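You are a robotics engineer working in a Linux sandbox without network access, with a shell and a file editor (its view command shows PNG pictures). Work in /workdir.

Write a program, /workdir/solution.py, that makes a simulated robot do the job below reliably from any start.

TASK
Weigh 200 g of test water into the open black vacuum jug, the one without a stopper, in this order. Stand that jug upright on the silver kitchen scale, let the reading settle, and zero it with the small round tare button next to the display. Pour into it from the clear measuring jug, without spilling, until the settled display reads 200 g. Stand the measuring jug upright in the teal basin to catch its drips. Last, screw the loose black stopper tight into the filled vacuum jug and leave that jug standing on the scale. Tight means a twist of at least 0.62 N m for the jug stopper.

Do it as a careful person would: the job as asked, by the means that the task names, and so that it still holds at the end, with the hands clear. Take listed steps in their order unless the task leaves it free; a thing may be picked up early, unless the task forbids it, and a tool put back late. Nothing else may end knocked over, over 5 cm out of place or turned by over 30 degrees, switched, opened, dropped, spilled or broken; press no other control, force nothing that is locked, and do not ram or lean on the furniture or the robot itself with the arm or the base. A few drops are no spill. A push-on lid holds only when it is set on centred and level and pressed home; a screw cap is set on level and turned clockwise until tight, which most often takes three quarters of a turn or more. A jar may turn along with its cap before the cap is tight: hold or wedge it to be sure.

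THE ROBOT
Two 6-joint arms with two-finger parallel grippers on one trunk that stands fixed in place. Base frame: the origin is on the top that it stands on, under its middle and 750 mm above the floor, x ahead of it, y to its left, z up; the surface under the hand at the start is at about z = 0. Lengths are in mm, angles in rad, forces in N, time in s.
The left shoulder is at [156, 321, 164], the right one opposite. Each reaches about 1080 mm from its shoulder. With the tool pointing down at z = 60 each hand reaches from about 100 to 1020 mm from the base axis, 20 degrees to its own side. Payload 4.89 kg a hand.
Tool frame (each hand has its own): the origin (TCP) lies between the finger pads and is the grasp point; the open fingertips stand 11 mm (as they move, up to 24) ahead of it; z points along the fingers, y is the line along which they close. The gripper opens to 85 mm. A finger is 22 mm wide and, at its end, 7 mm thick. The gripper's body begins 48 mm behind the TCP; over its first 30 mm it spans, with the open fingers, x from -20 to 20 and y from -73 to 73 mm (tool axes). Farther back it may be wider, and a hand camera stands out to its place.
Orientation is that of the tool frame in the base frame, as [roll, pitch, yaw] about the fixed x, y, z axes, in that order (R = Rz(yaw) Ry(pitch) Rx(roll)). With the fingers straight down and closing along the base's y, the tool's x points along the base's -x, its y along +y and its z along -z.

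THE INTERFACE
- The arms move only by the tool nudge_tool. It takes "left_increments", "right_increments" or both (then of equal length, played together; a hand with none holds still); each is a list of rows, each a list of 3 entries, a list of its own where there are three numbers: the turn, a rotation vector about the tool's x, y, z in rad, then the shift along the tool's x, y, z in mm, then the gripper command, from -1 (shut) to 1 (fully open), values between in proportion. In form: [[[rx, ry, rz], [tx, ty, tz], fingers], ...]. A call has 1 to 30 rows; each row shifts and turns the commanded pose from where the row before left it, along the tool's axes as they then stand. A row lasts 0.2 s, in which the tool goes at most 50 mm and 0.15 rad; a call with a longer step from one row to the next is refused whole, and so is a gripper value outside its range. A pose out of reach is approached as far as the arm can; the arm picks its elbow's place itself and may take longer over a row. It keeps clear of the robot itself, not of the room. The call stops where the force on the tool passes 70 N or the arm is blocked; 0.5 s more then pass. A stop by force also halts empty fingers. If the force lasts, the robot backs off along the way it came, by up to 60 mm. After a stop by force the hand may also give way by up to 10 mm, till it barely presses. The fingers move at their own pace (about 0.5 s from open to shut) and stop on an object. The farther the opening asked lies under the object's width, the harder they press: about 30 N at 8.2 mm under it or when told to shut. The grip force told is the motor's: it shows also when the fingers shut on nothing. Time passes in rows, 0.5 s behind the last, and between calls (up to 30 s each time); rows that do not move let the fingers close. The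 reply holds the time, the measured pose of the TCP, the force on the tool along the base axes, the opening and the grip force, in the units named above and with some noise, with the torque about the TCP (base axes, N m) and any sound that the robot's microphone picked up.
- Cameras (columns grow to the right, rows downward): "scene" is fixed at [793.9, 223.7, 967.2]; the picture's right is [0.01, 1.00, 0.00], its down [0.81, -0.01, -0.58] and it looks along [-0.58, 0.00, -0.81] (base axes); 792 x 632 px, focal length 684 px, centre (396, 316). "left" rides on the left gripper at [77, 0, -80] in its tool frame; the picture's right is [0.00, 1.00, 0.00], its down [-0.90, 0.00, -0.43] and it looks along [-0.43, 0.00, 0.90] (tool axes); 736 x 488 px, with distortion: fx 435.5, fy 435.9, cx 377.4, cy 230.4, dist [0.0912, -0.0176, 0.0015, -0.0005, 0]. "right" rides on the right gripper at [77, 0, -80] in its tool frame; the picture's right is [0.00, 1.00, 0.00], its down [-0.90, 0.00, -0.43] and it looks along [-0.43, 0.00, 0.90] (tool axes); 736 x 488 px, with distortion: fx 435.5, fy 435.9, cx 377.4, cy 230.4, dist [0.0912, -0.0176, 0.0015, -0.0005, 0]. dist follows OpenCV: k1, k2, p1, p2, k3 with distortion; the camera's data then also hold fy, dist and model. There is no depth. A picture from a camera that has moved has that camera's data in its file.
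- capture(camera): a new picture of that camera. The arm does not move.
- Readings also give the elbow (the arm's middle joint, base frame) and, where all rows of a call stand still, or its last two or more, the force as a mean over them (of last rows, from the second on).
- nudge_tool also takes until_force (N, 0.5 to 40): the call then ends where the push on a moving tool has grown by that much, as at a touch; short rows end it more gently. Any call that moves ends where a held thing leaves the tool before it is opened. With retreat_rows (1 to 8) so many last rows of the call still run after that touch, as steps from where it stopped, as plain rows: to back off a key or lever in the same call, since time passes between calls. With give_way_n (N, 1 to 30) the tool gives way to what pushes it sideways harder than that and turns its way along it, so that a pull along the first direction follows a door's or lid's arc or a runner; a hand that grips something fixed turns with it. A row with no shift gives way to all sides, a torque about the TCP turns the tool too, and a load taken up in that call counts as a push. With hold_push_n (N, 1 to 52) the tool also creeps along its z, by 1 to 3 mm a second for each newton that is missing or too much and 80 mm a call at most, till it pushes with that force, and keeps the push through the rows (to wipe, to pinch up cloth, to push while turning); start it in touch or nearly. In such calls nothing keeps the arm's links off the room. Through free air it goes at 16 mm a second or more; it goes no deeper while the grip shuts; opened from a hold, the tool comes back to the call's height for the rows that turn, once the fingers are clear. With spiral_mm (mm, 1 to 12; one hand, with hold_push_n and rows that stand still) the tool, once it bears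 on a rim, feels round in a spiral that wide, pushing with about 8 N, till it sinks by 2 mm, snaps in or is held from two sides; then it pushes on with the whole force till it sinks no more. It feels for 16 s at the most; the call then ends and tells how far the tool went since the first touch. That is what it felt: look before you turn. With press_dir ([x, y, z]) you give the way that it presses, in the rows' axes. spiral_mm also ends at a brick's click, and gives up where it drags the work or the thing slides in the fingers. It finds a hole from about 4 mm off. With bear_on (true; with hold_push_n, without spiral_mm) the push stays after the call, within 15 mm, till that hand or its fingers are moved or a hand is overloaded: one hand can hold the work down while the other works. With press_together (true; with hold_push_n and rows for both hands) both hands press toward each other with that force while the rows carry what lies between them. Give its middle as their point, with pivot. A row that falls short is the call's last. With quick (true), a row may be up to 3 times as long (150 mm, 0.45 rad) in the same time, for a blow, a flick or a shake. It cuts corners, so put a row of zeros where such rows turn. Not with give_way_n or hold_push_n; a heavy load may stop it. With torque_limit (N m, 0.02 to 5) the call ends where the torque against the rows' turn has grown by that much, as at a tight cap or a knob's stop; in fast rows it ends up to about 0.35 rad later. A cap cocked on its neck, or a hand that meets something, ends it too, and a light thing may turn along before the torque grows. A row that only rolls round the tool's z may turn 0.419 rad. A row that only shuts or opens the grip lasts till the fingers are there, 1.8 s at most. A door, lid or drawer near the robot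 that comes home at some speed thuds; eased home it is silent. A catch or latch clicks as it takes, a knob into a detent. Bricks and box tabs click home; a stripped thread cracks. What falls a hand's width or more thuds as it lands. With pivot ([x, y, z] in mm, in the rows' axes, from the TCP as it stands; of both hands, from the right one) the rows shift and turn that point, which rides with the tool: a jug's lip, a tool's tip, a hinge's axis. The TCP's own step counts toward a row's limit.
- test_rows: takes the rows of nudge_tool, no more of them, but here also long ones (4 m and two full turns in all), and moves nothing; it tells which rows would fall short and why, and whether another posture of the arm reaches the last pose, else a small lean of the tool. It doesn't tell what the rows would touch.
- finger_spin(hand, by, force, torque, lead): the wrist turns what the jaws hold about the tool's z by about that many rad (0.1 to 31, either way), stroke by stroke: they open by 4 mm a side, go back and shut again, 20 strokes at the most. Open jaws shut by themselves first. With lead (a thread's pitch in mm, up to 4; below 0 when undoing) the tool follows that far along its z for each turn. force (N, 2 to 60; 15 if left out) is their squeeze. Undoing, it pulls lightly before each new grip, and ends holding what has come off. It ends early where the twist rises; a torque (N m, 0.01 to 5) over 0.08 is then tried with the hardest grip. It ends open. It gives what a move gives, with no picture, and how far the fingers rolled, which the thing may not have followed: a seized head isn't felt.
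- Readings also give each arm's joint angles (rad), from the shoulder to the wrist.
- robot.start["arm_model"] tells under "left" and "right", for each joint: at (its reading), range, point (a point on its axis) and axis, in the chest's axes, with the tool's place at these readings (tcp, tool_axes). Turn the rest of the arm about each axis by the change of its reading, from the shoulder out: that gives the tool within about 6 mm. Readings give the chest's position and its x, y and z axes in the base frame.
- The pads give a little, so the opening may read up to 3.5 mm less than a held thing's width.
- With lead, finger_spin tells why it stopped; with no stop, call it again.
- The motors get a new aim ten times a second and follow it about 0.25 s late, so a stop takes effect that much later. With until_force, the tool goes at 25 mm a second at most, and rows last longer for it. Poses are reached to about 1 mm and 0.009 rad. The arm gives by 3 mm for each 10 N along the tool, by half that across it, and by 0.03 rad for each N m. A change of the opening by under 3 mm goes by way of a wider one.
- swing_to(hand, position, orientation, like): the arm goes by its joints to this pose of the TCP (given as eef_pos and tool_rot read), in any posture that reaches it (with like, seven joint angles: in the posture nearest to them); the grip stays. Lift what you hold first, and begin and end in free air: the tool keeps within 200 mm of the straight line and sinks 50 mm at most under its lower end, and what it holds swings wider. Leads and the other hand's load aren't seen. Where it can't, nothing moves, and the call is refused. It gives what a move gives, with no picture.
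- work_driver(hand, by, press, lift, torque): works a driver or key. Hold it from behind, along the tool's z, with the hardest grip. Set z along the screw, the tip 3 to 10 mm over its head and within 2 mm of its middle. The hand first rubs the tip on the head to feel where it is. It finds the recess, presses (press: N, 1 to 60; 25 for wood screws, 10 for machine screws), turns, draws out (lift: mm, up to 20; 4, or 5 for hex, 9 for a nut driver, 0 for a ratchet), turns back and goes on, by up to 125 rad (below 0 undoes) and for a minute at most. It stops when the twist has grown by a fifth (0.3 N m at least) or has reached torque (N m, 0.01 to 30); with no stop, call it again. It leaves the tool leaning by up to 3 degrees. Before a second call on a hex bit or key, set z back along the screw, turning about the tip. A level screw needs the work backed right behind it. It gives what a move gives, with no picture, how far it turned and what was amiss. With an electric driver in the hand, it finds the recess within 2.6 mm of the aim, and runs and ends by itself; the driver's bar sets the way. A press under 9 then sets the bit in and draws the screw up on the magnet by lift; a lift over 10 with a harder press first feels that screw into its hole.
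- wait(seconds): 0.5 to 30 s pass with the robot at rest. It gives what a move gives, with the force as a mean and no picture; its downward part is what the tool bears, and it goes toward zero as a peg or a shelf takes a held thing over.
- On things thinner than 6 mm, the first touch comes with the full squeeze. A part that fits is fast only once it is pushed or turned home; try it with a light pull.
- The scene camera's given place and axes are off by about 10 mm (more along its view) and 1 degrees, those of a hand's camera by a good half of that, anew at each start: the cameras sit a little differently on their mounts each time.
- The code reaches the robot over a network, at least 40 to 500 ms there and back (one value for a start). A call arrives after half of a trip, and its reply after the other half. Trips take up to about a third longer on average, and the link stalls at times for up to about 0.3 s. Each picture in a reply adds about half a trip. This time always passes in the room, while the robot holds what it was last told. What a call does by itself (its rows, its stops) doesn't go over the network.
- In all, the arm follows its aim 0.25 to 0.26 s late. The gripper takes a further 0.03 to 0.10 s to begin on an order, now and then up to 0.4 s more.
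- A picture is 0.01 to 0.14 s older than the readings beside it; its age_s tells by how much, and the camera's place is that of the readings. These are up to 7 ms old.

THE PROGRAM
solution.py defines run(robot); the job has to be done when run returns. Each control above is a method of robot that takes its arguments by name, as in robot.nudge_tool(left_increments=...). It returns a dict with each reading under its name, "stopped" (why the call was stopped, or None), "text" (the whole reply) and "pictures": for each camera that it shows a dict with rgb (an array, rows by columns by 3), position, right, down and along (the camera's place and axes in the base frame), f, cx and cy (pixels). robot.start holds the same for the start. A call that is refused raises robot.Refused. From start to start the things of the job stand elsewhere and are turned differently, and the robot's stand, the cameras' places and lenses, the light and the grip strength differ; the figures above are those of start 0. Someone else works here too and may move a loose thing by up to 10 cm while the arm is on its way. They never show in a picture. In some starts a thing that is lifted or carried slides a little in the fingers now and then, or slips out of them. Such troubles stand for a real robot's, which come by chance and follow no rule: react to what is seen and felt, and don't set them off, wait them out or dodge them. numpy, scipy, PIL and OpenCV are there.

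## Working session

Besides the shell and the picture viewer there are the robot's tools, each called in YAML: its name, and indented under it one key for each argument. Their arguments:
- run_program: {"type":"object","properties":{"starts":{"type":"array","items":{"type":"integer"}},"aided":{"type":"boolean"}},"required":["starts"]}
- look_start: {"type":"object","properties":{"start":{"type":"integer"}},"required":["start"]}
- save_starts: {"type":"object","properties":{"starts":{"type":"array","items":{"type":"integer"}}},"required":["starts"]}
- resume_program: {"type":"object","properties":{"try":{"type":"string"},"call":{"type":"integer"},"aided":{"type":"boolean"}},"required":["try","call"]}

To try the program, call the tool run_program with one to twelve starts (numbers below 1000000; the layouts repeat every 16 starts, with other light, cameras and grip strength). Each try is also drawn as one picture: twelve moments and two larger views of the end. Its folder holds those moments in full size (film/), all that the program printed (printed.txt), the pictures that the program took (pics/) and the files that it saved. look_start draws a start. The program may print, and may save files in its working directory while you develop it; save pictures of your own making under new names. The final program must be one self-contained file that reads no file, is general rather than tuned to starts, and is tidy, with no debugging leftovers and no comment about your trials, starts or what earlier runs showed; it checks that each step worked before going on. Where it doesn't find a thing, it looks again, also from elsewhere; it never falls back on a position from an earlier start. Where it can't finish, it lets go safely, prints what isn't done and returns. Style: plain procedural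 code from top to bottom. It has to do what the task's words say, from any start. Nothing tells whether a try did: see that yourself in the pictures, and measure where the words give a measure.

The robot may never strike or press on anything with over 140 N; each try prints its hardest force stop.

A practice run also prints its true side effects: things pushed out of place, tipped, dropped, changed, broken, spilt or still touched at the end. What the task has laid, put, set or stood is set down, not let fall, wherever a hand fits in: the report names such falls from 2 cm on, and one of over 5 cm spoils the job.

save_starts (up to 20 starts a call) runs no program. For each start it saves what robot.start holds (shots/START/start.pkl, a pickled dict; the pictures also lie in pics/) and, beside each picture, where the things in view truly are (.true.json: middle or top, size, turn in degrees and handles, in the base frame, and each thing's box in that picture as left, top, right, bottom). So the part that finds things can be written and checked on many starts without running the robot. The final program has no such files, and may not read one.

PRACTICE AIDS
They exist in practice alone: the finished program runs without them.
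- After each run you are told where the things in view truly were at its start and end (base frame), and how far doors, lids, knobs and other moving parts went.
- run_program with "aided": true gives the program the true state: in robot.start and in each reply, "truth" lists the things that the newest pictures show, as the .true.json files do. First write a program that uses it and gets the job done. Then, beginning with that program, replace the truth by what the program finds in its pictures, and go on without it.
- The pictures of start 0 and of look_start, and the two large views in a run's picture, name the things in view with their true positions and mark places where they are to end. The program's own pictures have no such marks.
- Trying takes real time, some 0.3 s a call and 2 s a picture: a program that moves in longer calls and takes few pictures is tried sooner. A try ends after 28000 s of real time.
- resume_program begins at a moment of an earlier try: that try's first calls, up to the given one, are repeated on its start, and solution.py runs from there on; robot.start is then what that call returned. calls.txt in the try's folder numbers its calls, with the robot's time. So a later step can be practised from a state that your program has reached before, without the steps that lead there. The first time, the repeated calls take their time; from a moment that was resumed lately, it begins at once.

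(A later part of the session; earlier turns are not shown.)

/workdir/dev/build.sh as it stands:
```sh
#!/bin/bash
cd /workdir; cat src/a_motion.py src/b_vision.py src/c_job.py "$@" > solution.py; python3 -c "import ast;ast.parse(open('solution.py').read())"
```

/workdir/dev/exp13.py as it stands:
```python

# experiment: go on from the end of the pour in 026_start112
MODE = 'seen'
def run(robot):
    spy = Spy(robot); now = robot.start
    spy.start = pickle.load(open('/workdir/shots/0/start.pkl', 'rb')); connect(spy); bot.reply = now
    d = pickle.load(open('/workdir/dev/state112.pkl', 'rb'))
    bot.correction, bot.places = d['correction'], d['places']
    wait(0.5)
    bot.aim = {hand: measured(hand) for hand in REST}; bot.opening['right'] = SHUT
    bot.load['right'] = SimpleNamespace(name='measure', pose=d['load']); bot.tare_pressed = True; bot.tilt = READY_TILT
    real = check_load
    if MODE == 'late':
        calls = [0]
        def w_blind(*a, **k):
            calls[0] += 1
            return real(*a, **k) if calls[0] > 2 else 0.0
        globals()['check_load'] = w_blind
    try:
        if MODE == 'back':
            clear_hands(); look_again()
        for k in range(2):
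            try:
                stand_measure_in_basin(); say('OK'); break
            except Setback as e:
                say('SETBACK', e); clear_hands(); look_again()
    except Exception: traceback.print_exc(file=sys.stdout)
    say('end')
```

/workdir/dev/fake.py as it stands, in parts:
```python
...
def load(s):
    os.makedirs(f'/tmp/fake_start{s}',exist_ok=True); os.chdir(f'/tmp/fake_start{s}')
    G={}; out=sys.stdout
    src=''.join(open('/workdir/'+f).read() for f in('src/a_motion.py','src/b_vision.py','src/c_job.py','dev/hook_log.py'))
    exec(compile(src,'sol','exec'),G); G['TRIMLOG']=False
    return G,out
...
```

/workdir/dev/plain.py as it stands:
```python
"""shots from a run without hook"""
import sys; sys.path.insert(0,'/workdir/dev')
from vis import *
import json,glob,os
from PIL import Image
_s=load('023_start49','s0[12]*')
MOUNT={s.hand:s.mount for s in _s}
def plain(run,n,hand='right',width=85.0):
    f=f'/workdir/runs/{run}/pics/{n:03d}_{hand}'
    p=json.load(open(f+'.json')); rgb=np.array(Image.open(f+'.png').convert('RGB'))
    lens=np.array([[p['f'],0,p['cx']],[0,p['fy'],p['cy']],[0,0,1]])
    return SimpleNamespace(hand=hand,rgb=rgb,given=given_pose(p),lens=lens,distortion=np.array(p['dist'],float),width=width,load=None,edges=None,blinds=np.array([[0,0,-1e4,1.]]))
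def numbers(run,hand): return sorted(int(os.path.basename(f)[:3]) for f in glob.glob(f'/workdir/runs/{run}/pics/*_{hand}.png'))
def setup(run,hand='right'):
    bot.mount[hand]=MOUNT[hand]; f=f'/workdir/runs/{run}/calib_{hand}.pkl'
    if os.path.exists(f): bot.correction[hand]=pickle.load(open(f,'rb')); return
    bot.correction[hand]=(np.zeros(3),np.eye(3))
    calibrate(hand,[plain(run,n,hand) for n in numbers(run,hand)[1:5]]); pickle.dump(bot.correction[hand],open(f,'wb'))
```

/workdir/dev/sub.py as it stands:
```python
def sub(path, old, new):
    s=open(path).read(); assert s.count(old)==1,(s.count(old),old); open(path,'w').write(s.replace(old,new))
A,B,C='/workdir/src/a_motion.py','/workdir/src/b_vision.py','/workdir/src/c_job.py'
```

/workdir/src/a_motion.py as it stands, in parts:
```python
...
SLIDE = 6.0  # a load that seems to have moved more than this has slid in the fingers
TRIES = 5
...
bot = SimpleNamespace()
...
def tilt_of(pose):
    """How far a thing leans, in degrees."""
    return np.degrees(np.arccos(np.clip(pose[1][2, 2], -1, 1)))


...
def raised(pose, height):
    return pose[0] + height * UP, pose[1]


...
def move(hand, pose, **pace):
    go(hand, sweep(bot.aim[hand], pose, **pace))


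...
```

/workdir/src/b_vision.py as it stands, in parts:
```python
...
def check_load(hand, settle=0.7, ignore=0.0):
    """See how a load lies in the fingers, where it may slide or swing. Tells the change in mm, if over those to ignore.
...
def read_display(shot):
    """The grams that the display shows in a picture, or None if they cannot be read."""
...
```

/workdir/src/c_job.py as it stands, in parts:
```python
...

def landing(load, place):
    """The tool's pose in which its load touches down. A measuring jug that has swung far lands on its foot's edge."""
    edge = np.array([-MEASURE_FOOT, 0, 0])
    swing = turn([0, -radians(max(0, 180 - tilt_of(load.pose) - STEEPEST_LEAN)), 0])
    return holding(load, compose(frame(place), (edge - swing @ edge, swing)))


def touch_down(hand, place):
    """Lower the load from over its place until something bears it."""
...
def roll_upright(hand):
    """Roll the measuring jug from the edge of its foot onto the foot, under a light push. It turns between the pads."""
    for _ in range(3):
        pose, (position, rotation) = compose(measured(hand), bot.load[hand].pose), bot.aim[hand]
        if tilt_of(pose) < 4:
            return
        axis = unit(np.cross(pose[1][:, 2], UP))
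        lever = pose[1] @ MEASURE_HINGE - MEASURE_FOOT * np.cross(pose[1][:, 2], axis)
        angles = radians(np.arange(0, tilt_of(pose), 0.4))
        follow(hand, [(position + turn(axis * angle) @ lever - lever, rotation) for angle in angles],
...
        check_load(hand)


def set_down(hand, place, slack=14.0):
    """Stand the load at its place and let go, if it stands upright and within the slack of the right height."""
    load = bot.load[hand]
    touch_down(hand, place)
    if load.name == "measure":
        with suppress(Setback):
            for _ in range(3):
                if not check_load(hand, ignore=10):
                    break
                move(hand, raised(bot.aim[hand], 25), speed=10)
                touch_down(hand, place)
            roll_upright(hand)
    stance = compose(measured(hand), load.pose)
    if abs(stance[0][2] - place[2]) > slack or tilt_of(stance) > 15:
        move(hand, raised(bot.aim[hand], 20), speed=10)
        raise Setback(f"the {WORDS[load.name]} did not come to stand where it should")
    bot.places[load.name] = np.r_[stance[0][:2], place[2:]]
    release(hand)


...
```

resume_program:
  try: "026_start112"
  call: 328

```text
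start 112: the program ran to its end; ended at 503 s after 24 calls; force stops 0; side effects: none; picture: runs/029_start112/film.png
truly, at the start (base frame, mm): vacuum jug middle [346.0, 396.0, 100.0], turned -179.0 degrees; kitchen scale pan top [258.0, 177.0, 18.0], turned -90.0 degrees; kitchen scale tare button middle [173.0, 125.0, 19.0], slid to -0.0 (shut 0.0, open 2.0); measuring jug middle [420.0, -88.0, 73.0], turned -90.0 degrees; basin top [460.0, 157.0, 4.0], turned -90.0 degrees; tester head middle [537.0, 580.0, 394.0], slid to 0.0 (shut 0.0, open 107.0); limit switch plunger middle [600.0, 526.0, 265.0], slid to -0.0 (shut 0.0, open 8.0); yellow test button middle [414.0, 770.0, 95.0], slid to -0.0 (shut 0.0, open 4.0); leak tester plug middle [623.0, 780.0, 100.0], turned -90.0 degrees
truly, at the end (base frame, mm): vacuum jug middle [276.0, 180.0, 118.0], turned -179.0 degrees; kitchen scale tare button middle [173.0, 125.0, 19.0], slid to -0.0 (shut 0.0, open 2.0); measuring jug middle [459.0, 159.0, 77.0], turned -90.0 degrees; basin top [460.0, 157.0, 4.0], turned -90.0 degrees; plastic basin middle [460.0, 157.0, 28.0], turned -90.0 degrees; ink pad middle [600.0, -53.0, 8.0], turned -90.0 degrees; batch card middle [600.0, 107.0, 0.0], turned -87.0 degrees; jug stopper middle [250.0, 17.0, 16.0], turned -90.0 degrees; jug base middle [240.0, -123.0, 90.0], turned 78.0 degrees; pressure screw middle [240.0, -123.0, 81.0], turned to -0.0 degrees (shut 0.0, open 180.0); rubber stamp middle [600.0, -163.0, 39.0], turned -90.0 degrees; jug base middle [240.0, -123.0, 66.0], turned -88.0 degrees; kitchen scale middle [240.0, 177.0, 9.0], turned -90.0 degrees; jug base middle [240.0, -123.0, 42.0], turned -9.0 degrees; jug base middle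 [240.0, -123.0, 18.0], turned 135.0 degrees; sticker middle [625.0, 259.0, 4.0], turned -90.0 degrees
truly, parts that move: kitchen scale tare button slides from 0 (shut) to 2 (open) mm: -0 at the start, -0 to -0 on the way, -0 at the end; tester head slides from 0 (shut) to 107 (open) mm: 0 at the start, 0 to 0 on the way, 0 at the end; limit switch plunger slides from 0 (shut) to 8 (open) mm: -0 at the start, -0 to -0 on the way, -0 at the end; yellow test button slides from 0 (shut) to 4 (open) mm: -0 at the start, -0 to -0 on the way, -0 at the end; pressure screw turns from 0 (shut) to 180 (open) degrees: -0 at the start, -0 to -0 on the way, -0 at the end
```

```bash
cd /workdir && cat runs/029_start112/log.txt
```

```text
3 448s load measure stand_measure_in_basin change 0.9 q 0.62 [ 0.1 -0.6  0.3] -0.1 w 21.6 
8 456s place basin locate<stand_measure_in_basin 1 130.0 [459.5 157.6   0.    0. ] q 0.67  
9 456s load measure stand_measure_in_basin change 103.0 q 0.67 [ 4.7 -0.1 -2.3] -33.3 w 21.6 
13 473s touch right touch_down<set_down<stand_measure_in_basin [459.1 147.5 171.8] short by [-1.35  1.31 16.72] [-0.4 -0.6 -2.7]
15 474s load measure set_down<stand_measure_in_basin change 0.4- q 0.75 [0.3 0.2 0.2] -0.0 w 21.6 
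17 489s ROLL from [459.1 147.5 171.8] asked [  0.1  -60.53 -36.92] went [  0.  -59.8 -41.6] [-0.1  1.3  5.8] [ 0.25 -0.02 -0.05] None
20 491s load measure roll_upright<set_down<stand_measure_in_basin change 79.0 q 0.58 [-0.4 -0.4  4.4] 24.7 w 21.6 
24 502s place measure locate<confirm<stand_measure_in_basin 1 15.0 [458.6 172.2   4.  -89.9] q 0.39  
24 502s OK
24 502s end
```

```bash
cd /workdir; sed -i "s/^MODE = .*/MODE = 'back'/" dev/exp13.py && bash dev/build.sh dev/hook_log.py dev/exp13.py
```

```text
(no output)
```

resume_program:
  try: "026_start112"
  call: 328

```text
start 112: the program ran to its end; ended at 675 s after 147 calls; force stops 0; side effects: none; picture: runs/030_start112/film.png
truly, at the start (base frame, mm): vacuum jug middle [346.0, 396.0, 100.0], turned -179.0 degrees; kitchen scale pan top [258.0, 177.0, 18.0], turned -90.0 degrees; kitchen scale tare button middle [173.0, 125.0, 19.0], slid to -0.0 (shut 0.0, open 2.0); measuring jug middle [420.0, -88.0, 73.0], turned -90.0 degrees; basin top [460.0, 157.0, 4.0], turned -90.0 degrees; tester head middle [537.0, 580.0, 394.0], slid to 0.0 (shut 0.0, open 107.0); limit switch plunger middle [600.0, 526.0, 265.0], slid to -0.0 (shut 0.0, open 8.0); yellow test button middle [414.0, 770.0, 95.0], slid to -0.0 (shut 0.0, open 4.0); leak tester plug middle [623.0, 780.0, 100.0], turned -90.0 degrees
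truly, at the end (base frame, mm): vacuum jug middle [276.0, 180.0, 118.0], turned -179.0 degrees; kitchen scale tare button middle [173.0, 125.0, 19.0], slid to -0.0 (shut 0.0, open 2.0); measuring jug middle [461.0, 154.0, 77.0], turned -90.0 degrees; basin top [460.0, 157.0, 4.0], turned -90.0 degrees; plastic basin middle [460.0, 157.0, 28.0], turned -90.0 degrees; batch card middle [600.0, 107.0, 0.0], turned -87.0 degrees; ink pad middle [600.0, -53.0, 8.0], turned -90.0 degrees; jug stopper middle [250.0, 17.0, 16.0], turned -90.0 degrees; jug base middle [240.0, -123.0, 90.0], turned 78.0 degrees; pressure screw middle [240.0, -123.0, 81.0], turned to -0.0 degrees (shut 0.0, open 180.0); kitchen scale middle [240.0, 177.0, 9.0], turned -90.0 degrees; jug base middle [240.0, -123.0, 66.0], turned -88.0 degrees; sticker middle [625.0, 259.0, 4.0], turned -90.0 degrees; jug base middle [240.0, -123.0, 42.0], turned -9.0 degrees; jug base middle [240.0, -123.0, 18.0], turned 135.0 degrees; sticker middle [625.0, 307.0, 4.0], turned -90.0 degrees
truly, parts that move: kitchen scale tare button slides from 0 (shut) to 2 (open) mm: -0 at the start, -0 to -0 on the way, -0 at the end; tester head slides from 0 (shut) to 107 (open) mm: 0 at the start, 0 to 0 on the way, 0 at the end; limit switch plunger slides from 0 (shut) to 8 (open) mm: -0 at the start, -0 to -0 on the way, -0 at the end; yellow test button slides from 0 (shut) to 4 (open) mm: -0 at the start, -0 to -0 on the way, -0 at the end; pressure screw turns from 0 (shut) to 180 (open) degrees: -0 at the start, -0 to -0 on the way, -0 at the end; red main switch turns from 0 (shut) to 90 (open) degrees: 90 at the start, 90 to 90 on the way, 90 at the end
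```

```bash
cd /workdir && cat runs/030_start112/log.txt
```

```text
8 456s load measure clear_hand<clear_hands change 1.4- q 0.61 [ 0.6 -0.7 -0.3] -0.6 w 21.6 
18 472s touch right touch_down<set_down<clear_hand [ 421.2 -156.7  140.9] short by [ 0.97  0.83 27.03] [ 0.3 -0.3 -2.5]
20 473s load measure set_down<clear_hand<clear_hands change 13.0 q 0.60 [ 1.1 -0.6 -0.2] -4.3 w 21.6 
25 482s touch right touch_down<set_down<clear_hand [ 420.8 -158.7  140.1] short by [-0.   -0.41 27.05] [ 0.  -0.8 -1.6]
27 483s load measure set_down<clear_hand<clear_hands change 12.9 q 0.61 [-0.1 -0.1  0.2] -3.9 w 21.6 
32 492s touch right touch_down<set_down<clear_hand [ 420.8 -158.3  140.6] short by [-0.07 -0.01 27.33] [ 0.1 -0.2 -2.8]
34 494s load measure set_down<clear_hand<clear_hands change 13.5 q 0.61 [ 0.3  0.  -0.3] -4.2 w 21.6 
42 505s touch right touch_down<set_down<clear_hand [ 420.9 -152.6  162. ] short by [ 0.04  0.14 15.73] [ 0.8 -0.5 -2.5]
85 573s place scale locate<look_again 8 130.0 [171.9 125.7   0.   -0. ] q 0.61  
85 573s place jug locate<look_again 8 130.0 [256.  179.9  18.   -0.1] q 0.40  
85 573s place jug jug_footing<locate<look_again 8 30.0 [258.2 179.6   0.    2.6] q 0.27  LOW
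85 573s place measure locate<look_again 8 130.0 [ 409.3 -115.9    0.  -101.8] q 0.43  
85 573s place basin locate<look_again 8 130.0 [459.3 157.6   0.    0. ] q 0.76  
85 573s place stopper locate<look_again 8 130.0 [248.7  17.8   0.    0. ] q 0.50  
85 573s place stack locate<look_again 8 130.0 [ 240.  -123.1    0.     0. ] q 0.61  
93 600s place basin locate<find<stand_measure_in_basin 2 130.0 [460.6 157.3   0.    0. ] q 0.80  
101 609s place measure locate<find<find_measure 2 130.0 [ 409.9 -116.2    0.  -102. ] q 0.44  
106 616s place measure locate<confirm<take_measure 1 15.0 [ 410.3 -116.5    0.  -102.7] q 0.38  
118 630s place measure locate<confirm<take_measure 1 15.0 [ 410.4 -116.2    0.  -102.2] q 0.36  
121 635s shut right grip<take_measure<stand_measure_in_basin 21.5 [-0.9 -3.4  1.8]
123 639s weight right 3.49
125 640s load measure take_measure<stand_measure_in_basin change 4.3 q 0.63 [ 0.  -0.7  2.8] 1.1 w 21.3 
128 646s load measure stand_measure_in_basin change 0.9 q 0.61 [ 0.3  0.  -0.5] -0.3 w 21.3 
132 653s place basin locate<stand_measure_in_basin 1 130.0 [459.3 156.9   0.    0. ] q 0.73  
133 653s load measure stand_measure_in_basin change 0.5 q 0.60 [-0.2  0.   0.4] 0.1 w 21.3 
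141 668s touch right touch_down<set_down<stand_measure_in_basin [460.8  90.4 127.1] short by [ 0.88  0.12 16.99] [ 1.1  0.5 -3. ]
143 670s load measure set_down<stand_measure_in_basin change 1.2- q 0.58 [ 0.7 -0.3 -0.7] -0.3 w 21.3 
147 675s place measure locate<confirm<stand_measure_in_basin 1 15.0 [461.  167.5   4.  -90.4] q 0.34  
147 675s OK
147 675s end
```

```bash
cd /workdir && python - <<'E'
exec(open('dev/sub.py').read())
sub(C,'''    if load.name == "measure":
        with suppress(Setback):
            for _ in range(3):
                if not check_load(hand, ignore=10):
                    break
                move(hand, raised(bot.aim[hand], 25), speed=10)
                touch_down(hand, place)
            roll_upright(hand)
''','''    if load.name == "measure":
        landings = 1
        while seen_slide(hand) > 20 and landings < TRIES:
            move(hand, raised(bot.aim[hand], 25), speed=10)
            touch_down(hand, place)
            landings += 1
        roll_upright(hand)
''')
sub(C,'''        if load.name == "measure":
            with suppress(Setback):
                check_load(hand, ignore=SLIDE)
''','''        if load.name == "measure":
            seen_slide(hand)
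''')
sub(C,'''def landing(load, place):''','''def seen_slide(hand):
    """How far a load has moved in the fingers; nothing if it cannot be made out."""
    try:
        return check_load(hand)
    except Setback:
        return 0.0


def landing(load, place):''')
sub(C,'''        if tilt_of(pose) < 4:
            return
        axis''','''        if tilt_of(pose) < 3:
            return
        axis''')
E
sed -n '/^def seen_slide/,/^def clear_hands/p' src/c_job.py; bash dev/build.sh dev/hook_log.py dev/exp13.py
```

```text
def seen_slide(hand):
    """How far a load has moved in the fingers; nothing if it cannot be made out."""
    try:
        return check_load(hand)
    except Setback:
        return 0.0


def landing(load, place):
    """The tool's pose in which its load touches down. A measuring jug that has swung far lands on its foot's edge."""
    edge = np.array([-MEASURE_FOOT, 0, 0])
    swing = turn([0, -radians(max(0, 180 - tilt_of(load.pose) - STEEPEST_LEAN)), 0])
    return holding(load, compose(frame(place), (edge - swing @ edge, swing)))


def touch_down(hand, place):
    """Lower the load from over its place until something bears it."""
    goal = landing(bot.load[hand], place)
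    above = raised(goal, max(bot.aim[hand][0][2] - goal[0][2], 12))
    move(hand, above, speed=12, spin_speed=0.04)
    trim(hand, above)
    if not feel(hand, raised(goal, 10), 5.5, 8):
        feel(hand, raised(goal, -18), 5.5, 2)


def roll_upright(hand):
    """Roll the measuring jug from the edge of its foot onto the foot, under a light push. It turns between the pads."""
    for _ in range(3):
        pose, (position, rotation) = compose(measured(hand), bot.load[hand].pose), bot.aim[hand]
        if tilt_of(pose) < 3:
            return
        axis = unit(np.cross(pose[1][:, 2], UP))
        lever = pose[1] @ MEASURE_HINGE - MEASURE_FOOT * np.cross(pose[1][:, 2], axis)
        angles = radians(np.arange(0, tilt_of(pose), 0.4))
        follow(hand, [(position + turn(axis * angle) @ lever - lever, rotation) for angle in angles],
               hold_push_n=LIGHT_PUSH, press_dir=(-UP @ rotation).tolist())
        move(hand, raised(bot.aim[hand], 0.3 * LIGHT_PUSH))
        check_load(hand)


def set_down(hand, place, slack=14.0):
    """Stand the load at its place and let go, if it stands upright and within the slack of the right height."""
    load = bot.load[hand]
    touch_down(hand, place)
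    if load.name == "measure":
        landings = 1
        while seen_slide(hand) > 20 and landings < TRIES:
            move(hand, raised(bot.aim[hand], 25), speed=10)
            touch_down(hand, place)
            landings += 1
        roll_upright(hand)
    stance = compose(measured(hand), load.pose)
    if abs(stance[0][2] - place[2]) > slack or tilt_of(stance) > 15:
        move(hand, raised(bot.aim[hand], 20), speed=10)
        raise Setback(f"the {WORDS[load.name]} did not come to stand where it should")
    bot.places[load.name] = np.r_[stance[0][:2], place[2:]]
    release(hand)


def clear_hand(hand):
    """Put back whatever the hand carries, let go and withdraw."""
    wait(0.5)
    bot.aim[hand], load = measured(hand), bot.load[hand]
    if load and width(hand) > 5:
        if load.name == "measure":
            seen_slide(hand)
        above = raised(landing(load, bot.places[load.name]), 60 if load.name == "measure" else 35)
        if np.linalg.norm(above[0][:2] - bot.aim[hand][0][:2]) > 15:
            travel(hand, above, least=-15.0, **CARRYING)
        set_down(hand, bot.places[load.name], np.inf)
    elif bot.aim[hand][0][2] < 260:
        release(hand)
    bot.load[hand] = None
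    set_fingers(hand, OPEN)
    travel(hand, (REST[hand], tool_axes(pi)), least=-15.0)


def clear_hands():
```

resume_program:
  try: "026_start112"
  call: 328

```text
start 112: the program ran to its end; ended at 681 s after 134 calls; force stops 0; side effects: none; picture: runs/031_start112/film.png
truly, at the start (base frame, mm): vacuum jug middle [346.0, 396.0, 100.0], turned -179.0 degrees; kitchen scale pan top [258.0, 177.0, 18.0], turned -90.0 degrees; kitchen scale tare button middle [173.0, 125.0, 19.0], slid to -0.0 (shut 0.0, open 2.0); measuring jug middle [420.0, -88.0, 73.0], turned -90.0 degrees; basin top [460.0, 157.0, 4.0], turned -90.0 degrees; tester head middle [537.0, 580.0, 394.0], slid to 0.0 (shut 0.0, open 107.0); limit switch plunger middle [600.0, 526.0, 265.0], slid to -0.0 (shut 0.0, open 8.0); yellow test button middle [414.0, 770.0, 95.0], slid to -0.0 (shut 0.0, open 4.0); leak tester plug middle [623.0, 780.0, 100.0], turned -90.0 degrees
truly, at the end (base frame, mm): vacuum jug middle [276.0, 180.0, 118.0], turned -179.0 degrees; kitchen scale tare button middle [173.0, 125.0, 19.0], slid to -0.0 (shut 0.0, open 2.0); measuring jug middle [460.0, 152.0, 77.0], turned -90.0 degrees; basin top [460.0, 157.0, 4.0], turned -90.0 degrees; plastic basin middle [460.0, 157.0, 28.0], turned -90.0 degrees; ink pad middle [600.0, -53.0, 8.0], turned -90.0 degrees; batch card middle [600.0, 107.0, 0.0], turned -87.0 degrees; jug stopper middle [250.0, 17.0, 16.0], turned -90.0 degrees; jug base middle [238.0, -125.0, 90.0], turned 78.0 degrees; pressure screw middle [238.0, -125.0, 81.0], turned to 0.0 degrees (shut 0.0, open 180.0); jug base middle [238.0, -125.0, 66.0], turned -89.0 degrees; kitchen scale middle [240.0, 177.0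, 9.0], turned -90.0 degrees; jug base middle [239.0, -124.0, 42.0], turned -9.0 degrees; sticker middle [625.0, 259.0, 4.0], turned -90.0 degrees; jug base middle [239.0, -124.0, 18.0], turned 135.0 degrees; sticker middle [625.0, 307.0, 4.0], turned -90.0 degrees
truly, parts that move: kitchen scale tare button slides from 0 (shut) to 2 (open) mm: -0 at the start, -0 to -0 on the way, -0 at the end; tester head slides from 0 (shut) to 107 (open) mm: 0 at the start, 0 to 0 on the way, 0 at the end; limit switch plunger slides from 0 (shut) to 8 (open) mm: -0 at the start, -0 to -0 on the way, -0 at the end; yellow test button slides from 0 (shut) to 4 (open) mm: -0 at the start, -0 to -0 on the way, -0 at the end; pressure screw turns from 0 (shut) to 180 (open) degrees: -0 at the start, -0 to -0 on the way, 0 at the end
```

```bash
cd /workdir && cat $(ls -d runs/* | tail -1)/log.txt
```

```text
8 456s load measure seen_slide<clear_hand<clear_hands change 1.3 q 0.61 [ 0.6 -0.7 -0.3] -0.5 w 21.6 
13 466s touch right touch_down<set_down<clear_hand [ 421.4 -157.3  170.8] short by [ 0.46  0.52 29.51] [-0.2  0.  -2.8]
15 467s load measure seen_slide<set_down<clear_hand change 78.3 q 0.69 [ 3.1 -0.2 -1.3] -25.1 w 21.6 
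22 485s touch right touch_down<set_down<clear_hand [ 421.5 -120.1  158.1] short by [ 0.38 -1.18 16.93] [-0.8 -0.1 -2.2]
24 486s load measure seen_slide<set_down<clear_hand change 2.3 q 0.71 [ 1.   0.5 -1.3] -0.6 w 21.6 
26 497s ROLL from [ 421.5 -120.1  158.1] asked [  0.75 -39.9  -27.88] went [  0.9 -39.7 -29.3] [-0.2 -1.7  2.1] [ 0.25  0.01 -0.02] None
29 500s load measure roll_upright<set_down<clear_hand change 51.9 q 0.61 [-0.3 -0.9  3.3] 16.2 w 21.6 
72 574s place scale locate<look_again 8 130.0 [171.8 125.8   0.   -0.1] q 0.60  
72 574s place jug locate<look_again 8 130.0 [256.1 179.7  18.   -0.8] q 0.39  
72 574s place jug jug_footing<locate<look_again 8 30.0 [257.9 176.2   0.   -1.4] q 0.26  LOW
72 574s place measure locate<look_again 8 130.0 [421.2 -78.3   0.  -89.8] q 0.43  
72 574s place basin locate<look_again 8 130.0 [459.2 157.8   0.    0. ] q 0.76  
72 574s place stopper locate<look_again 8 130.0 [249.   17.8   0.    0. ] q 0.50  
72 574s place stack locate<look_again 8 130.0 [ 237.4 -125.3    0.     0. ] q 0.61  
80 601s place basin locate<find<stand_measure_in_basin 2 130.0 [460.4 157.4   0.    0. ] q 0.79  
88 611s place measure locate<find<find_measure 2 130.0 [421.9 -78.5   0.  -89.9] q 0.45  
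93 621s place measure locate<confirm<take_measure 1 15.0 [422.2 -78.8   0.  -90.6] q 0.35  
104 634s place measure locate<confirm<take_measure 1 15.0 [422.2 -78.4   0.  -89.8] q 0.36  
107 639s shut right grip<take_measure<stand_measure_in_basin 20.9 [ 0.8 -1.9  1.2]
109 643s weight right 3.34
111 644s load measure take_measure<stand_measure_in_basin change 5.1 q 0.59 [ 0.3 -1.   3.5] -0.6 w 20.9 
114 650s load measure stand_measure_in_basin change 0.9 q 0.57 [-0.5 -0.3  0.7] -0.0 w 20.9 
118 658s place basin locate<stand_measure_in_basin 1 130.0 [459.2 157.3   0.    0. ] q 0.71  
119 658s load measure stand_measure_in_basin change 2.5 q 0.59 [-0.4 -0.8  1.3] -0.4 w 20.9 
128 674s touch right touch_down<set_down<stand_measure_in_basin [460.9  88.4 127.7] short by [-0.4  -1.1  14.95] [ 0.  -0.1 -2.8]
130 675s load measure seen_slide<set_down<stand_measure_in_basin change 3.5 q 0.58 [ 1.3  1.1 -2.8] 0.1 w 20.9 
134 681s place measure locate<confirm<stand_measure_in_basin 1 15.0 [460.1 165.7   4.  -90.2] q 0.35  
134 681s OK
134 681s end
```

```bash
cd /workdir && cat > dev/t_seq.py <<'E'
from plain import *
import re
BUT={112:(173,125),114:(173,-32),115:(107,-2),119:(173,-25),123:(109,-2),125:(124,-52)}
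def seq(run,xy):
    setup(run,'left'); bot.places={'scale':np.array([*xy,0,0.])}
    calls=[l.split() for l in open(f'/workdir/runs/{run}/calls.txt')]
    caps=[c for c in calls if c[3]=='capture']
    pics=sorted((n,h) for h in('left','right') for n in numbers(run,h) if n)
    out=[]; tprev=0
    for (n,h),c in zip(pics,caps):
        if h!='left' or float(c[1])<170: continue
        g=read_display(plain(run,n,'left'))
        if g is None: continue
        k=int(c[0]); mv=[float(calls[j][1])-float(calls[j-1][1]) for j in range(tprev,k) if calls[j][3]=='nudge_tool']; tprev=k
        out.append((' | %.0fs m%.1f: '%(float(c[1]),sum(mv)) if mv else ' ')+str(g))
    return ''.join(out)
if __name__=='__main__':
    for k in sys.argv[1:]: print(k,seq(f'026_start{k}',BUT[int(k)]),'\n',flush=True)
E
cd dev && (OMP_NUM_THREADS=1 python t_seq.py 112 114 115 > /tmp/a.txt & OMP_NUM_THREADS=1 python t_seq.py 119 123 125 >/tmp/b.txt; wait); cat /tmp/a.txt /tmp/b.txt; cat sim_dash.py
```

```text
112  | 174s m-1042.9: 464 464 464 464 | 189s m8.1: 464 | 213s m14.9: 0 0 0 0 | 239s m15.6: 0 0 0 0 | 288s m27.0: 0 0 | 305s m8.3: 0 0 0 | 312s m3.9: 0 0 | 319s m4.9: 0 0 | 324s m3.6: 0 0 | 330s m3.6: 15 16 | 336s m4.5: 24 32 | 341s m3.8: 60 72 | 347s m3.9: 108 124 134 140 | 354s m3.2: 158 167 174 178 182 185 187 189 190 | 368s m2.5: 192 193 193 | 373s m2.2: 190 190 190 | 382s m5.2: 190 190 | 386s m2.6: 190 190 | 390s m2.4: 190 193 196 | 395s m2.1: 199 199 199 | 404s m5.3: 199 199 199 | 413s m5.9: 199 199 199 | 423s m6.0: 199 199 199 | 432s m5.8: 201 201 201 | 442s m6.6: 201 201 201 | 528s m59.0: 201 | 696s m105.4: 201 | 866s m105.1: 201 | 1035s m105.1: 201 

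114  | 220s m-780.7: 0 | 238s m14.0: 0 | 261s m20.2: 0 | 266s m2.9: 0 | 272s m3.3: 0 | 347s m46.7: 464 464 464 464 | 364s m9.3: 464 | 390s m15.5: 0 0 0 0 | 446s m36.8: 0 0 0 0 | 490s m22.9: 0 0 | 505s m6.9: 0 0 0 | 515s m5.5: 0 0 | 522s m3.9: 0 0 | 529s m5.6: 0 0 | 535s m3.8: 10 20 | 542s m4.0: 49 67 79 | 549s m3.7: 107 121 129 134 | 558s m3.5: 152 162 169 173 177 179 | 569s m2.7: 181 185 189 191 191 | 578s m2.8: 193 194 196 192 | 586s m2.4: 192 193 193 | 592s m2.2: 193 193 193 | 603s m6.8: 193 193 193 | 614s m7.0: 193 193 193 | 625s m7.0: 193 193 193 | 637s m7.3: 195 195 195 | 649s m7.5: 197 197 197 | 660s m6.3: 198 198 198 | 671s m7.0: 198 198 198 | 682s m6.9: 198 198 198 | 694s m7.2: 199 199 199 | 704s m6.0: 199 199 199 | 715s m6.6: 200 200 200 | 726s m6.8: 200 200 200 

115  | 180s m-605.2: 464 464 464 464 | 220s m26.3: 0 0 0 0 | 278s m42.5: 0 0 0 0 | 324s m27.1: 0 0 | 334s m4.9: 0 0 0 | 341s m3.2: 0 0 | 346s m3.4: 0 0 | 351s m3.7: 3 9 | 356s m3.7: 33 46 | 361s m3.7: 78 93 101 | 367s m3.4: 132 147 156 163 168 172 176 178 | 378s m2.4: 180 182 183 | 383s m2.4: 186 188 190 191 191 | 390s m2.1: 193 194 195 196 197 | 397s m2.0: 194 194 194 | 406s m6.2: 194 194 194 | 416s m6.7: 194 194 194 | 426s m6.6: 195 195 195 | 436s m6.9: 195 195 195 | 446s m7.2: 195 195 195 | 456s m6.9: 196 196 196 | 467s m6.8: 197 197 197 | 476s m6.9: 197 197 197 | 486s m6.9: 198 198 198 | 497s m7.2: 198 198 198 | 507s m6.7: 199 199 199 | 516s m6.4: 199 199 199 | 526s m6.7: 200 200 200 | 536s m6.4: 200 200 200 

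119  | 214s m-753.3: 464 464 464 464 | 234s m11.3: 464 | 265s m18.7: 0 0 0 0 | 333s m42.5: 0 0 0 0 | 390s m27.7: 0 0 | 405s m6.5: 0 0 0 | 414s m3.8: 0 0 | 422s m4.1: 0 0 | 429s m4.0: 0 6 | 436s m3.9: 23 39 | 442s m3.9: 71 89 98 | 452s m4.1: 126 143 152 159 162 | 464s m3.6: 168 173 176 178 | 474s m3.1: 181 183 185 186 | 484s m3.3: 189 191 192 194 195 196 192 | 501s m3.2: 192 192 | 506s m2.7: 193 194 195 197 | 515s m2.5: 197 197 197 | 527s m6.0: 197 197 197 | 539s m6.9: 197 197 197 | 551s m6.7: 197 197 197 | 563s m6.3: 198 198 198 | 575s m6.1: 198 198 198 | 588s m7.0: 199 199 199 | 600s m7.1: 199 199 199 | 612s m6.2: 199 199 199 | 624s m6.5: 200 200 200 | 636s m7.4: 200 200 200 

123  | 172s m-623.5: 464 | 185s m10.4: 464 464 464 464 | 222s m24.5: 0 0 0 0 | 280s m42.7: 0 0 0 0 | 330s m29.3: 0 0 | 340s m4.8: 0 0 0 | 346s m3.1: 0 0 | 351s m3.4: 0 0 | 356s m3.7: 5 14 | 361s m3.7: 39 50 | 366s m3.4: 85 102 112 120 | 373s m3.6: 143 156 163 168 173 176 179 181 183 184 | 387s m2.7: 186 188 191 192 193 193 | 395s m2.0: 190 190 190 | 403s m5.0: 190 190 | 407s m2.6: 190 190 | 411s m2.3: 190 191 192 192 | 417s m2.4: 192 193 193 | 421s m2.0: 193 193 193 | 431s m6.6: 193 193 193 | 441s m7.0: 195 195 195 | 451s m6.9: 196 196 196 | 461s m6.2: 196 196 196 | 471s m6.9: 197 197 197 | 480s m6.5: 197 197 197 | 488s m4.8: 197 197 197 | 497s m5.0: 197 197 197 | 505s m5.5: 197 197 197 | 514s m5.9: 197 197 197 | 524s m5.9: 198 198 198 | 532s m5.4: 198 198 198 | 542s m6.3: 200 200 200 | 551s m6.4: 200 200 200 | 752s m158.4: 234 

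125  | 188s m-872.9: 464 464 464 464 | 207s m11.9: 464 | 230s m15.2: 0 0 0 0 | 289s m42.5: 0 0 0 0 | 338s m29.2: 0 0 | 354s m7.4: 0 0 0 | 362s m3.8: 0 0 | 367s m3.8: 0 0 | 372s m3.4: 3 10 | 377s m3.6: 31 46 | 382s m3.2: 80 95 106 113 | 390s m3.7: 134 150 158 163 168 171 175 177 | 403s m2.5: 179 181 184 186 187 | 411s m2.5: 190 190 | 415s m2.4: 192 194 195 196 197 | 422s m2.1: 193 193 193 | 433s m7.0: 193 193 193 | 444s m7.4: 193 193 193 | 454s m7.0: 193 193 193 | 465s m7.3: 194 194 194 | 476s m7.2: 194 194 194 | 487s m7.3: 195 195 195 | 498s m7.0: 196 196 196 | 508s m7.4: 197 197 197 | 519s m7.2: 198 198 198 | 530s m6.8: 198 198 198 | 540s m6.9: 199 199 199 | 550s m6.5: 199 199 199 | 560s m6.8: 199 199 199 | 569s m5.3: 199 199 199 | 579s m5.5: 199 199 199 | 588s m5.5: 199 199 199 | 597s m5.8: 199 199 199 | 607s m6.4: 200 200 200 | 617s m6.5: 200 200 200 | 711s m66.0: 200 

import numpy as np, itertools
rng=np.random.default_rng(1)
def one(dw,inc0,grow,cap,back,frac):
    creep=rng.choice([0,0,.15,.3]); t0=rng.uniform(-.1,.4); m=rng.uniform(1,7.4); e=rng.uniform(-.4,.3); k=rng.uniform(1.3,1.8); slid=0; dry=0; acc=rng.uniform(); sl=rng.choice([0,.05])
    for n in range(70):
        M=round(m)
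        if M<=0: return -M,n
        if rng.uniform()<sl: s=rng.uniform(2,5); slid+=s; e-=s
        est=slid+rng.normal(0,.6)
        if est>2.4: e+=est-min(est,back); slid-=est
        T=round(dw*M/.2)*.2
        acc+=(k*max(0,e+rng.normal(0,.2)))**1.5*max(T+t0,.05); d=int(acc); acc-=d
        m-=d; e-=d/21+creep; slid+=creep
        dry=dry+1 if d==0 else 0
        if d<M*frac: e+=min(inc0+grow*dry,cap)
    return -99,70
for p in [(.4,.25,0,.25,1.5,1/3),(.4,.25,0,.25,3,1/3),(.3,.2,.05,.5,3,1/3),(.2,.2,.05,.5,3,1/3),(.2,.25,.05,.5,3,1/3),(.2,.2,.05,.45,3.5,1/4),(.2,.15,.05,.5,3,1/3),(.2,.3,0,.5,3,1/3),(.2,.4,0,.5,3,1/3),(.2,.35,0,.5,3.5,1/4),(.12,.2,.05,.5,3,1/3),(.12,.4,0,.5,3,1/3),(.1,.4,0,.5,3.5,1/4)]:
    R=np.array([one(*p) for _ in range(4000)])
    print(np.round(p,2),'exact %.3f +1 %.3f +2 %.3f more %.3f stuck %.3f  n mean %.1f p95 %d'%((R[:,0]==0).mean(),(R[:,0]==1).mean(),(R[:,0]==2).mean(),(R[:,0]>2).mean(),(R[:,0]<0).mean(),R[:,1].mean(),np.percentile(R[:,1],95)))
```

```bash
cd /workdir && for r in 023_start54 023_start37 023_start40 023_start49 023_start76 023_start79 022_start60; do echo "== $r"; grep " grams " runs/$r/log.txt | awk '{k=$6"/"$8; if(k!=p){printf " | %s t%s b%s r%s:",$2,$6,$8,$10}; p=k; printf " %s",$4}' | sed 's/.*| \([0-9]*s [^|]* 1[6-8][0-9] \)/\1/' | cut -c1-1500; echo; done
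```

```text
== 023_start54
384s t63.49 b63.49 r63.20: 189 190 | 389s t63.77 b63.77 r63.60: 192 194 195 197 | 396s t58.57 b63.57 r58.39: 198 198 198 198 198 198 | 416s t58.57 b63.82 r58.67: 198 198 198 | 427s t58.57 b64.12 r58.67: 199 199 199 199 199 199 | 448s t58.57 b64.37 r58.61: 199 199 199 | 458s t58.57 b64.67 r58.73: 201 201 201 | 469s t20.00 b64.67 r20.00: 201 201 201

== 023_start37
371s t63.47 b63.47 r63.51: 189 192 193 194 194 | 379s t58.27 b63.27 r58.64: 194 194 194 195 195 195 | 399s t58.27 b63.47 r58.64: 195 195 195 | 410s t58.27 b63.72 r58.64: 196 196 196 | 420s t58.27 b63.92 r58.64: 196 196 196 | 431s t58.27 b64.17 r58.58: 196 196 196 | 442s t58.27 b64.47 r58.41: 197 197 197 | 453s t58.27 b64.67 r58.75: 197 197 197 | 463s t58.27 b64.92 r58.75: 197 197 197 | 475s t58.27 b65.22 r58.75: 198 198 198 198 198 198 | 496s t58.27 b63.01 r58.58: 199 199 199 199 199 199 | 515s t58.27 b63.26 r58.75: 200 200 200 | 526s t20.00 b63.26 r20.25: 200 200 200

== 023_start40
446s t63.10 b63.10 r62.96: 188 190 192 193 194 196 197 | 459s t57.90 b62.90 r58.03: 197 197 197 197 197 197 | 481s t57.90 b63.15 r57.91: 197 197 197 | 492s t57.90 b63.45 r58.03: 197 197 197 | 504s t57.90 b63.80 r57.91: 197 197 197 | 516s t57.90 b64.20 r58.03: 198 198 198 198 198 198 | 539s t57.90 b64.45 r57.86: 198 198 198 | 552s t57.90 b64.75 r57.86: 199 199 199 199 199 199 | 575s t57.90 b65.00 r58.03: 200 200 200 | 586s t20.00 b65.00 r20.22: 200 200 200

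== 023_start49
354s t61.76 b61.76 r62.08: 179 185 189 191 193 194 195 196 197 | 369s t56.56 b61.56 r56.99: 194 194 194 194 194 194 | 391s t56.56 b61.81 r57.10: 194 194 194 | 402s t56.56 b62.11 r56.76: 195 195 195 | 413s t56.56 b62.31 r57.21: 197 197 197 197 197 197 | 434s t56.56 b62.56 r57.21: 198 198 198 199 199 199 199 199 199 | 466s t56.56 b62.81 r56.87: 200 200 200 | 476s t20.00 b62.81 r20.20: 200 200 200

== 023_start76
341s t62.61 b62.61 r62.52: 172 178 183 187 190 192 193 194 195 191 | 355s t62.87 b62.87 r62.52: 191 191 | 359s t63.13 b63.13 r63.09: 191 194 197 | 364s t57.93 b62.93 r57.99: 198 198 198 198 198 198 | 383s t57.93 b63.18 r58.05: 198 198 198 | 392s t57.93 b63.48 r58.17: 198 198 198 | 402s t57.93 b63.83 r57.99: 200 200 200 | 412s t20.00 b63.83 r20.01: 200 200 200

== 023_start79
370s t62.33 b62.33 r62.23: 177 183 187 190 192 193 194 195 196 191 | 386s t62.59 b62.59 r62.63: 191 192 193 194 194 | 394s t57.39 b62.39 r57.42: 194 194 194 194 194 194 | 416s t57.39 b62.64 r57.65: 195 195 195 | 427s t57.39 b62.84 r57.65: 195 195 195 | 438s t57.39 b63.09 r57.54: 195 195 195 | 449s t57.39 b63.39 r57.53: 195 195 195 | 461s t57.39 b63.74 r57.65: 195 195 195 | 473s t57.39 b64.14 r57.76: 197 197 197 197 197 197 | 496s t57.39 b64.39 r57.65: 197 197 197 | 507s t57.39 b64.69 r57.54: 198 198 198 198 198 198 | 530s t57.39 b64.94 r57.53: 198 198 198 | 542s t57.39 b65.24 r57.42: 198 198 198 | 554s t57.39 b65.59 r57.53: 199 199 199 199 199 199 | 577s t57.39 b65.84 r57.42: 200 200 200 | 588s t20.00 b65.84 r20.35: 200 200 200

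== 022_start60
404s t62.81 b62.81 r62.59: 186 188 189 | 409s t63.13 b63.13 r63.11: 191 194 197 | 414s t57.93 b62.93 r58.01: 195 195 195 195 195 195 | 436s t57.93 b63.18 r57.78: 197 197 197 197 197 197 | 457s t57.93 b63.43 r57.89: 197 197 197 | 467s t57.93 b63.68 r58.12: 197 197 197 | 478s t57.93 b63.93 r57.66: 201 201 201 | 489s t20.00 b63.93 r19.79: 201 201 201
```

```bash
cd /workdir && cat > dev/fit_dash.py <<'E'
import numpy as np, itertools, sys
rng=np.random.default_rng(0)
DATA={112:(1,[0,0,0,2]),114:(7,[0,0,0,2,2,1,0,0,1,0,1]),115:(6,[0,0,1,0,0,1,1,0,1,0,1,0,1]),119:(3,[0,0,0,1,0,1,0,0,1]),123:(7,[0,2,1,0,1,0,0,0,0,0,1,0,2]),
125:(7,[0,0,0,1,0,1,1,1,1,0,1,0,0,0,0,0,0,1]),54:(2,[0,0,1,0,0,2]),37:(6,[1,0,1,0,0,1,0,0,1,0]),40:(3,[0,0,0,0,1,0,0,1,0,1]),49:(6,[0,0,1,2,0,1,1,0,0,1]),76:(2,[0,0,0,2]),79:(6,[0,1,0,0,0,0,2,0,0,1,0,0,0,1,0,1])}
E=np.linspace(-3,4,141)
def table(dwell,p,lag=0.15):
    t=np.arange(0,6,.02); up=(1-np.cos(np.linspace(0,np.pi,8)))/2*5-5
    rows=np.r_[up,[0]*dwell,up[-2::-1]]; x=np.interp(t,np.arange(len(rows))*.2,rows); y=x.copy()
    for i in range(1,len(t)): y[i]=y[i-1]+(x[i]-y[i-1])*.02/lag
    return (np.maximum(0,E[:,None]+y)**p).sum(1)*.02
TAB={(d,p):table(d,p) for d in range(10) for p in (1.,1.5,2.5)}
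def start(N): return rng.uniform(-1.0,.8,N),rng.choice([0,0,0,.05,.1,.15,.2,.3],N),rng.uniform(0,1,N)
def dash(e,acc,d,k,s,p,reset):
    y=k*np.interp(e+rng.normal(0,s,len(e)),E,TAB[d,p]); acc=(0 if reset else acc)+y; n=np.floor(acc); return n,acc-n
def loglik(k,s,p,reset,N=20000):
    L=0
    for m,seq in DATA.values():
        e,c,acc=start(N); dry=0
        for g in seq:
            n,acc=dash(e,acc,m+1,k,s,p,reset); ok=np.flatnonzero(n==g)
            if not len(ok): return -999
            L+=np.log(len(ok)/N); i=rng.choice(ok,N); e,c,acc=e[i],c[i],acc[i]
            dry=0 if g else dry+1
            e=e-c-g/21+(min(.2+.05*dry,.7) if g<m/3 else 0); m-=g
    return L
def play(k,s,p,reset,dwell,inc,ms,N=20000):
    e,c,acc=start(N); e=np.minimum(e,.3); m=rng.choice(ms,N).astype(float); dry=np.zeros(N); cnt=np.zeros(N)
    for it in range(100):
        for mm in range(1,8):
            i=np.flatnonzero((m==mm)&(cnt==it))
            if not len(i): continue
            n,acc[i]=dash(e[i],acc[i],dwell(mm),k,s,p,reset); dry[i]=np.where(n>0,0,dry[i]+1); m[i]-=n; cnt[i]+=1
            e[i]+=-c[i]-n/21+np.where(n<mm/3,inc(m[i],dry[i]),0)
    return 'exact %.3f stuck %.3f n %.0f/%.0f'%((m==0).mean(),(m>0).mean(),cnt.mean(),np.percentile(cnt,95))
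if __name__=='__main__':
    R=sorted(((loglik(*a,N=6000),a) for a in itertools.product((1.2,2.2,4,7,12),(.05,.12,.2,.3),(1.,1.5,2.5),(0,1))),reverse=True)
    for r in R[:14]: print('%.1f'%r[0],r[1])
    S={'now':(lambda m:m+1,lambda m,d:np.minimum(.2+.05*d,.7)),
       'm-1,same':(lambda m:m-1,lambda m,d:np.minimum(.2+.05*d,.7)),
       'm+1,fine':(lambda m:m+1,lambda m,d:np.minimum(.07*np.minimum(m,3)+.015*d,.7)),
       'm-1,fine':(lambda m:m-1,lambda m,d:np.minimum(.07*np.minimum(m,3)+.015*d,.7)),
       'm-1,scaled':(lambda m:m-1,lambda m,d:np.minimum((.1+.025*d)*np.minimum(m,2),.7)),
       '2m-2,scaled':(lambda m:min(2*m-2,8),lambda m,d:np.minimum((.1+.02*d)*np.minimum(m,2.5),.7)),
       '2m-2,fine':(lambda m:min(2*m-2,8),lambda m,d:np.minimum((.06+.015*d)*np.minimum(m,3.5),.7))}
    for r in R[:8:2]:
        print(r[1])
        for n,s in S.items(): print('   %-12s'%n,play(*r[1],*s,[1,2,3,4,5,6,7],6000),'| from 3..7',play(*r[1],*s,[3,4,5,6,7],6000))
E
time python dev/fit_dash.py
```

```text
-108.7 (1.2, 0.3, 1.0, 1)
-110.9 (1.2, 0.3, 1.5, 0)
-111.7 (1.2, 0.3, 1.5, 1)
-111.8 (1.2, 0.2, 1.5, 1)
-113.1 (1.2, 0.3, 1.0, 0)
-113.7 (2.2, 0.3, 1.0, 0)
-115.1 (1.2, 0.2, 1.0, 1)
-115.1 (2.2, 0.3, 1.0, 1)
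-115.2 (1.2, 0.2, 1.5, 0)
-115.7 (2.2, 0.3, 1.5, 0)
-115.9 (2.2, 0.2, 1.5, 0)
-116.1 (1.2, 0.3, 2.5, 0)
-117.1 (1.2, 0.2, 2.5, 0)
-117.4 (2.2, 0.2, 1.0, 1)
(1.2, 0.3, 1.0, 1)
   now          exact 0.901 stuck 0.000 n 11/26 | from 3..7 exact 0.911 stuck 0.000 n 13/28
   m-1,same     exact 0.941 stuck 0.000 n 13/27 | from 3..7 exact 0.944 stuck 0.000 n 15/31
   m+1,fine     exact 0.930 stuck 0.017 n 24/80 | from 3..7 exact 0.926 stuck 0.027 n 26/90
   m-1,fine     exact 0.946 stuck 0.028 n 27/87 | from 3..7 exact 0.939 stuck 0.041 n 29/96
   m-1,scaled   exact 0.964 stuck 0.000 n 16/39 | from 3..7 exact 0.967 stuck 0.000 n 18/42
   2m-2,scaled  exact 0.965 stuck 0.000 n 17/43 | from 3..7 exact 0.973 stuck 0.000 n 18/44
   2m-2,fine    exact 0.972 stuck 0.000 n 24/61 | from 3..7 exact 0.978 stuck 0.000 n 25/64
(1.2, 0.3, 1.5, 1)
   now          exact 0.789 stuck 0.000 n 11/24 | from 3..7 exact 0.789 stuck 0.000 n 12/27
   m-1,same     exact 0.839 stuck 0.000 n 12/26 | from 3..7 exact 0.853 stuck 0.000 n 14/30
   m+1,fine     exact 0.843 stuck 0.014 n 23/75 | from 3..7 exact 0.852 stuck 0.017 n 25/81
   m-1,fine     exact 0.889 stuck 0.019 n 26/79 | from 3..7 exact 0.887 stuck 0.030 n 28/91
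   m-1,scaled   exact 0.889 stuck 0.000 n 15/36 | from 3..7 exact 0.886 stuck 0.000 n 16/39
   2m-2,scaled  exact 0.864 stuck 0.000 n 16/39 | from 3..7 exact 0.880 stuck 0.000 n 16/41
   2m-2,fine    exact 0.891 stuck 0.000 n 21/58 | from 3..7 exact 0.888 stuck 0.000 n 22/62
(1.2, 0.3, 1.0, 0)
   now          exact 0.902 stuck 0.000 n 10/23 | from 3..7 exact 0.896 stuck 0.000 n 11/26
   m-1,same     exact 0.951 stuck 0.000 n 11/27 | from 3..7 exact 0.947 stuck 0.000 n 13/28
   m+1,fine     exact 0.947 stuck 0.011 n 20/73 | from 3..7 exact 0.933 stuck 0.018 n 22/83
   m-1,fine     exact 0.967 stuck 0.019 n 23/80 | from 3..7 exact 0.958 stuck 0.027 n 26/90
   m-1,scaled   exact 0.977 stuck 0.000 n 14/36 | from 3..7 exact 0.977 stuck 0.000 n 15/39
   2m-2,scaled  exact 0.983 stuck 0.000 n 14/38 | from 3..7 exact 0.982 stuck 0.000 n 15/41
   2m-2,fine    exact 0.987 stuck 0.000 n 19/57 | from 3..7 exact 0.986 stuck 0.000 n 20/60
(1.2, 0.2, 1.0, 1)
   now          exact 0.963 stuck 0.000 n 12/28 | from 3..7 exact 0.972 stuck 0.000 n 14/30
   m-1,same     exact 0.980 stuck 0.000 n 14/32 | from 3..7 exact 0.986 stuck 0.000 n 16/34
   m+1,fine     exact 0.958 stuck 0.032 n 26/89 | from 3..7 exact 0.941 stuck 0.051 n 28/100
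   m-1,fine     exact 0.956 stuck 0.041 n 28/93 | from 3..7 exact 0.943 stuck 0.055 n 31/100
   m-1,scaled   exact 0.994 stuck 0.000 n 17/41 | from 3..7 exact 0.995 stuck 0.000 n 18/46
   2m-2,scaled  exact 0.995 stuck 0.000 n 18/45 | from 3..7 exact 0.996 stuck 0.000 n 19/47
   2m-2,fine    exact 0.994 stuck 0.000 n 25/64 | from 3..7 exact 0.994 stuck 0.000 n 27/68
real	0m6.503s
user	0m6.565s
sys	0m0.024s
```

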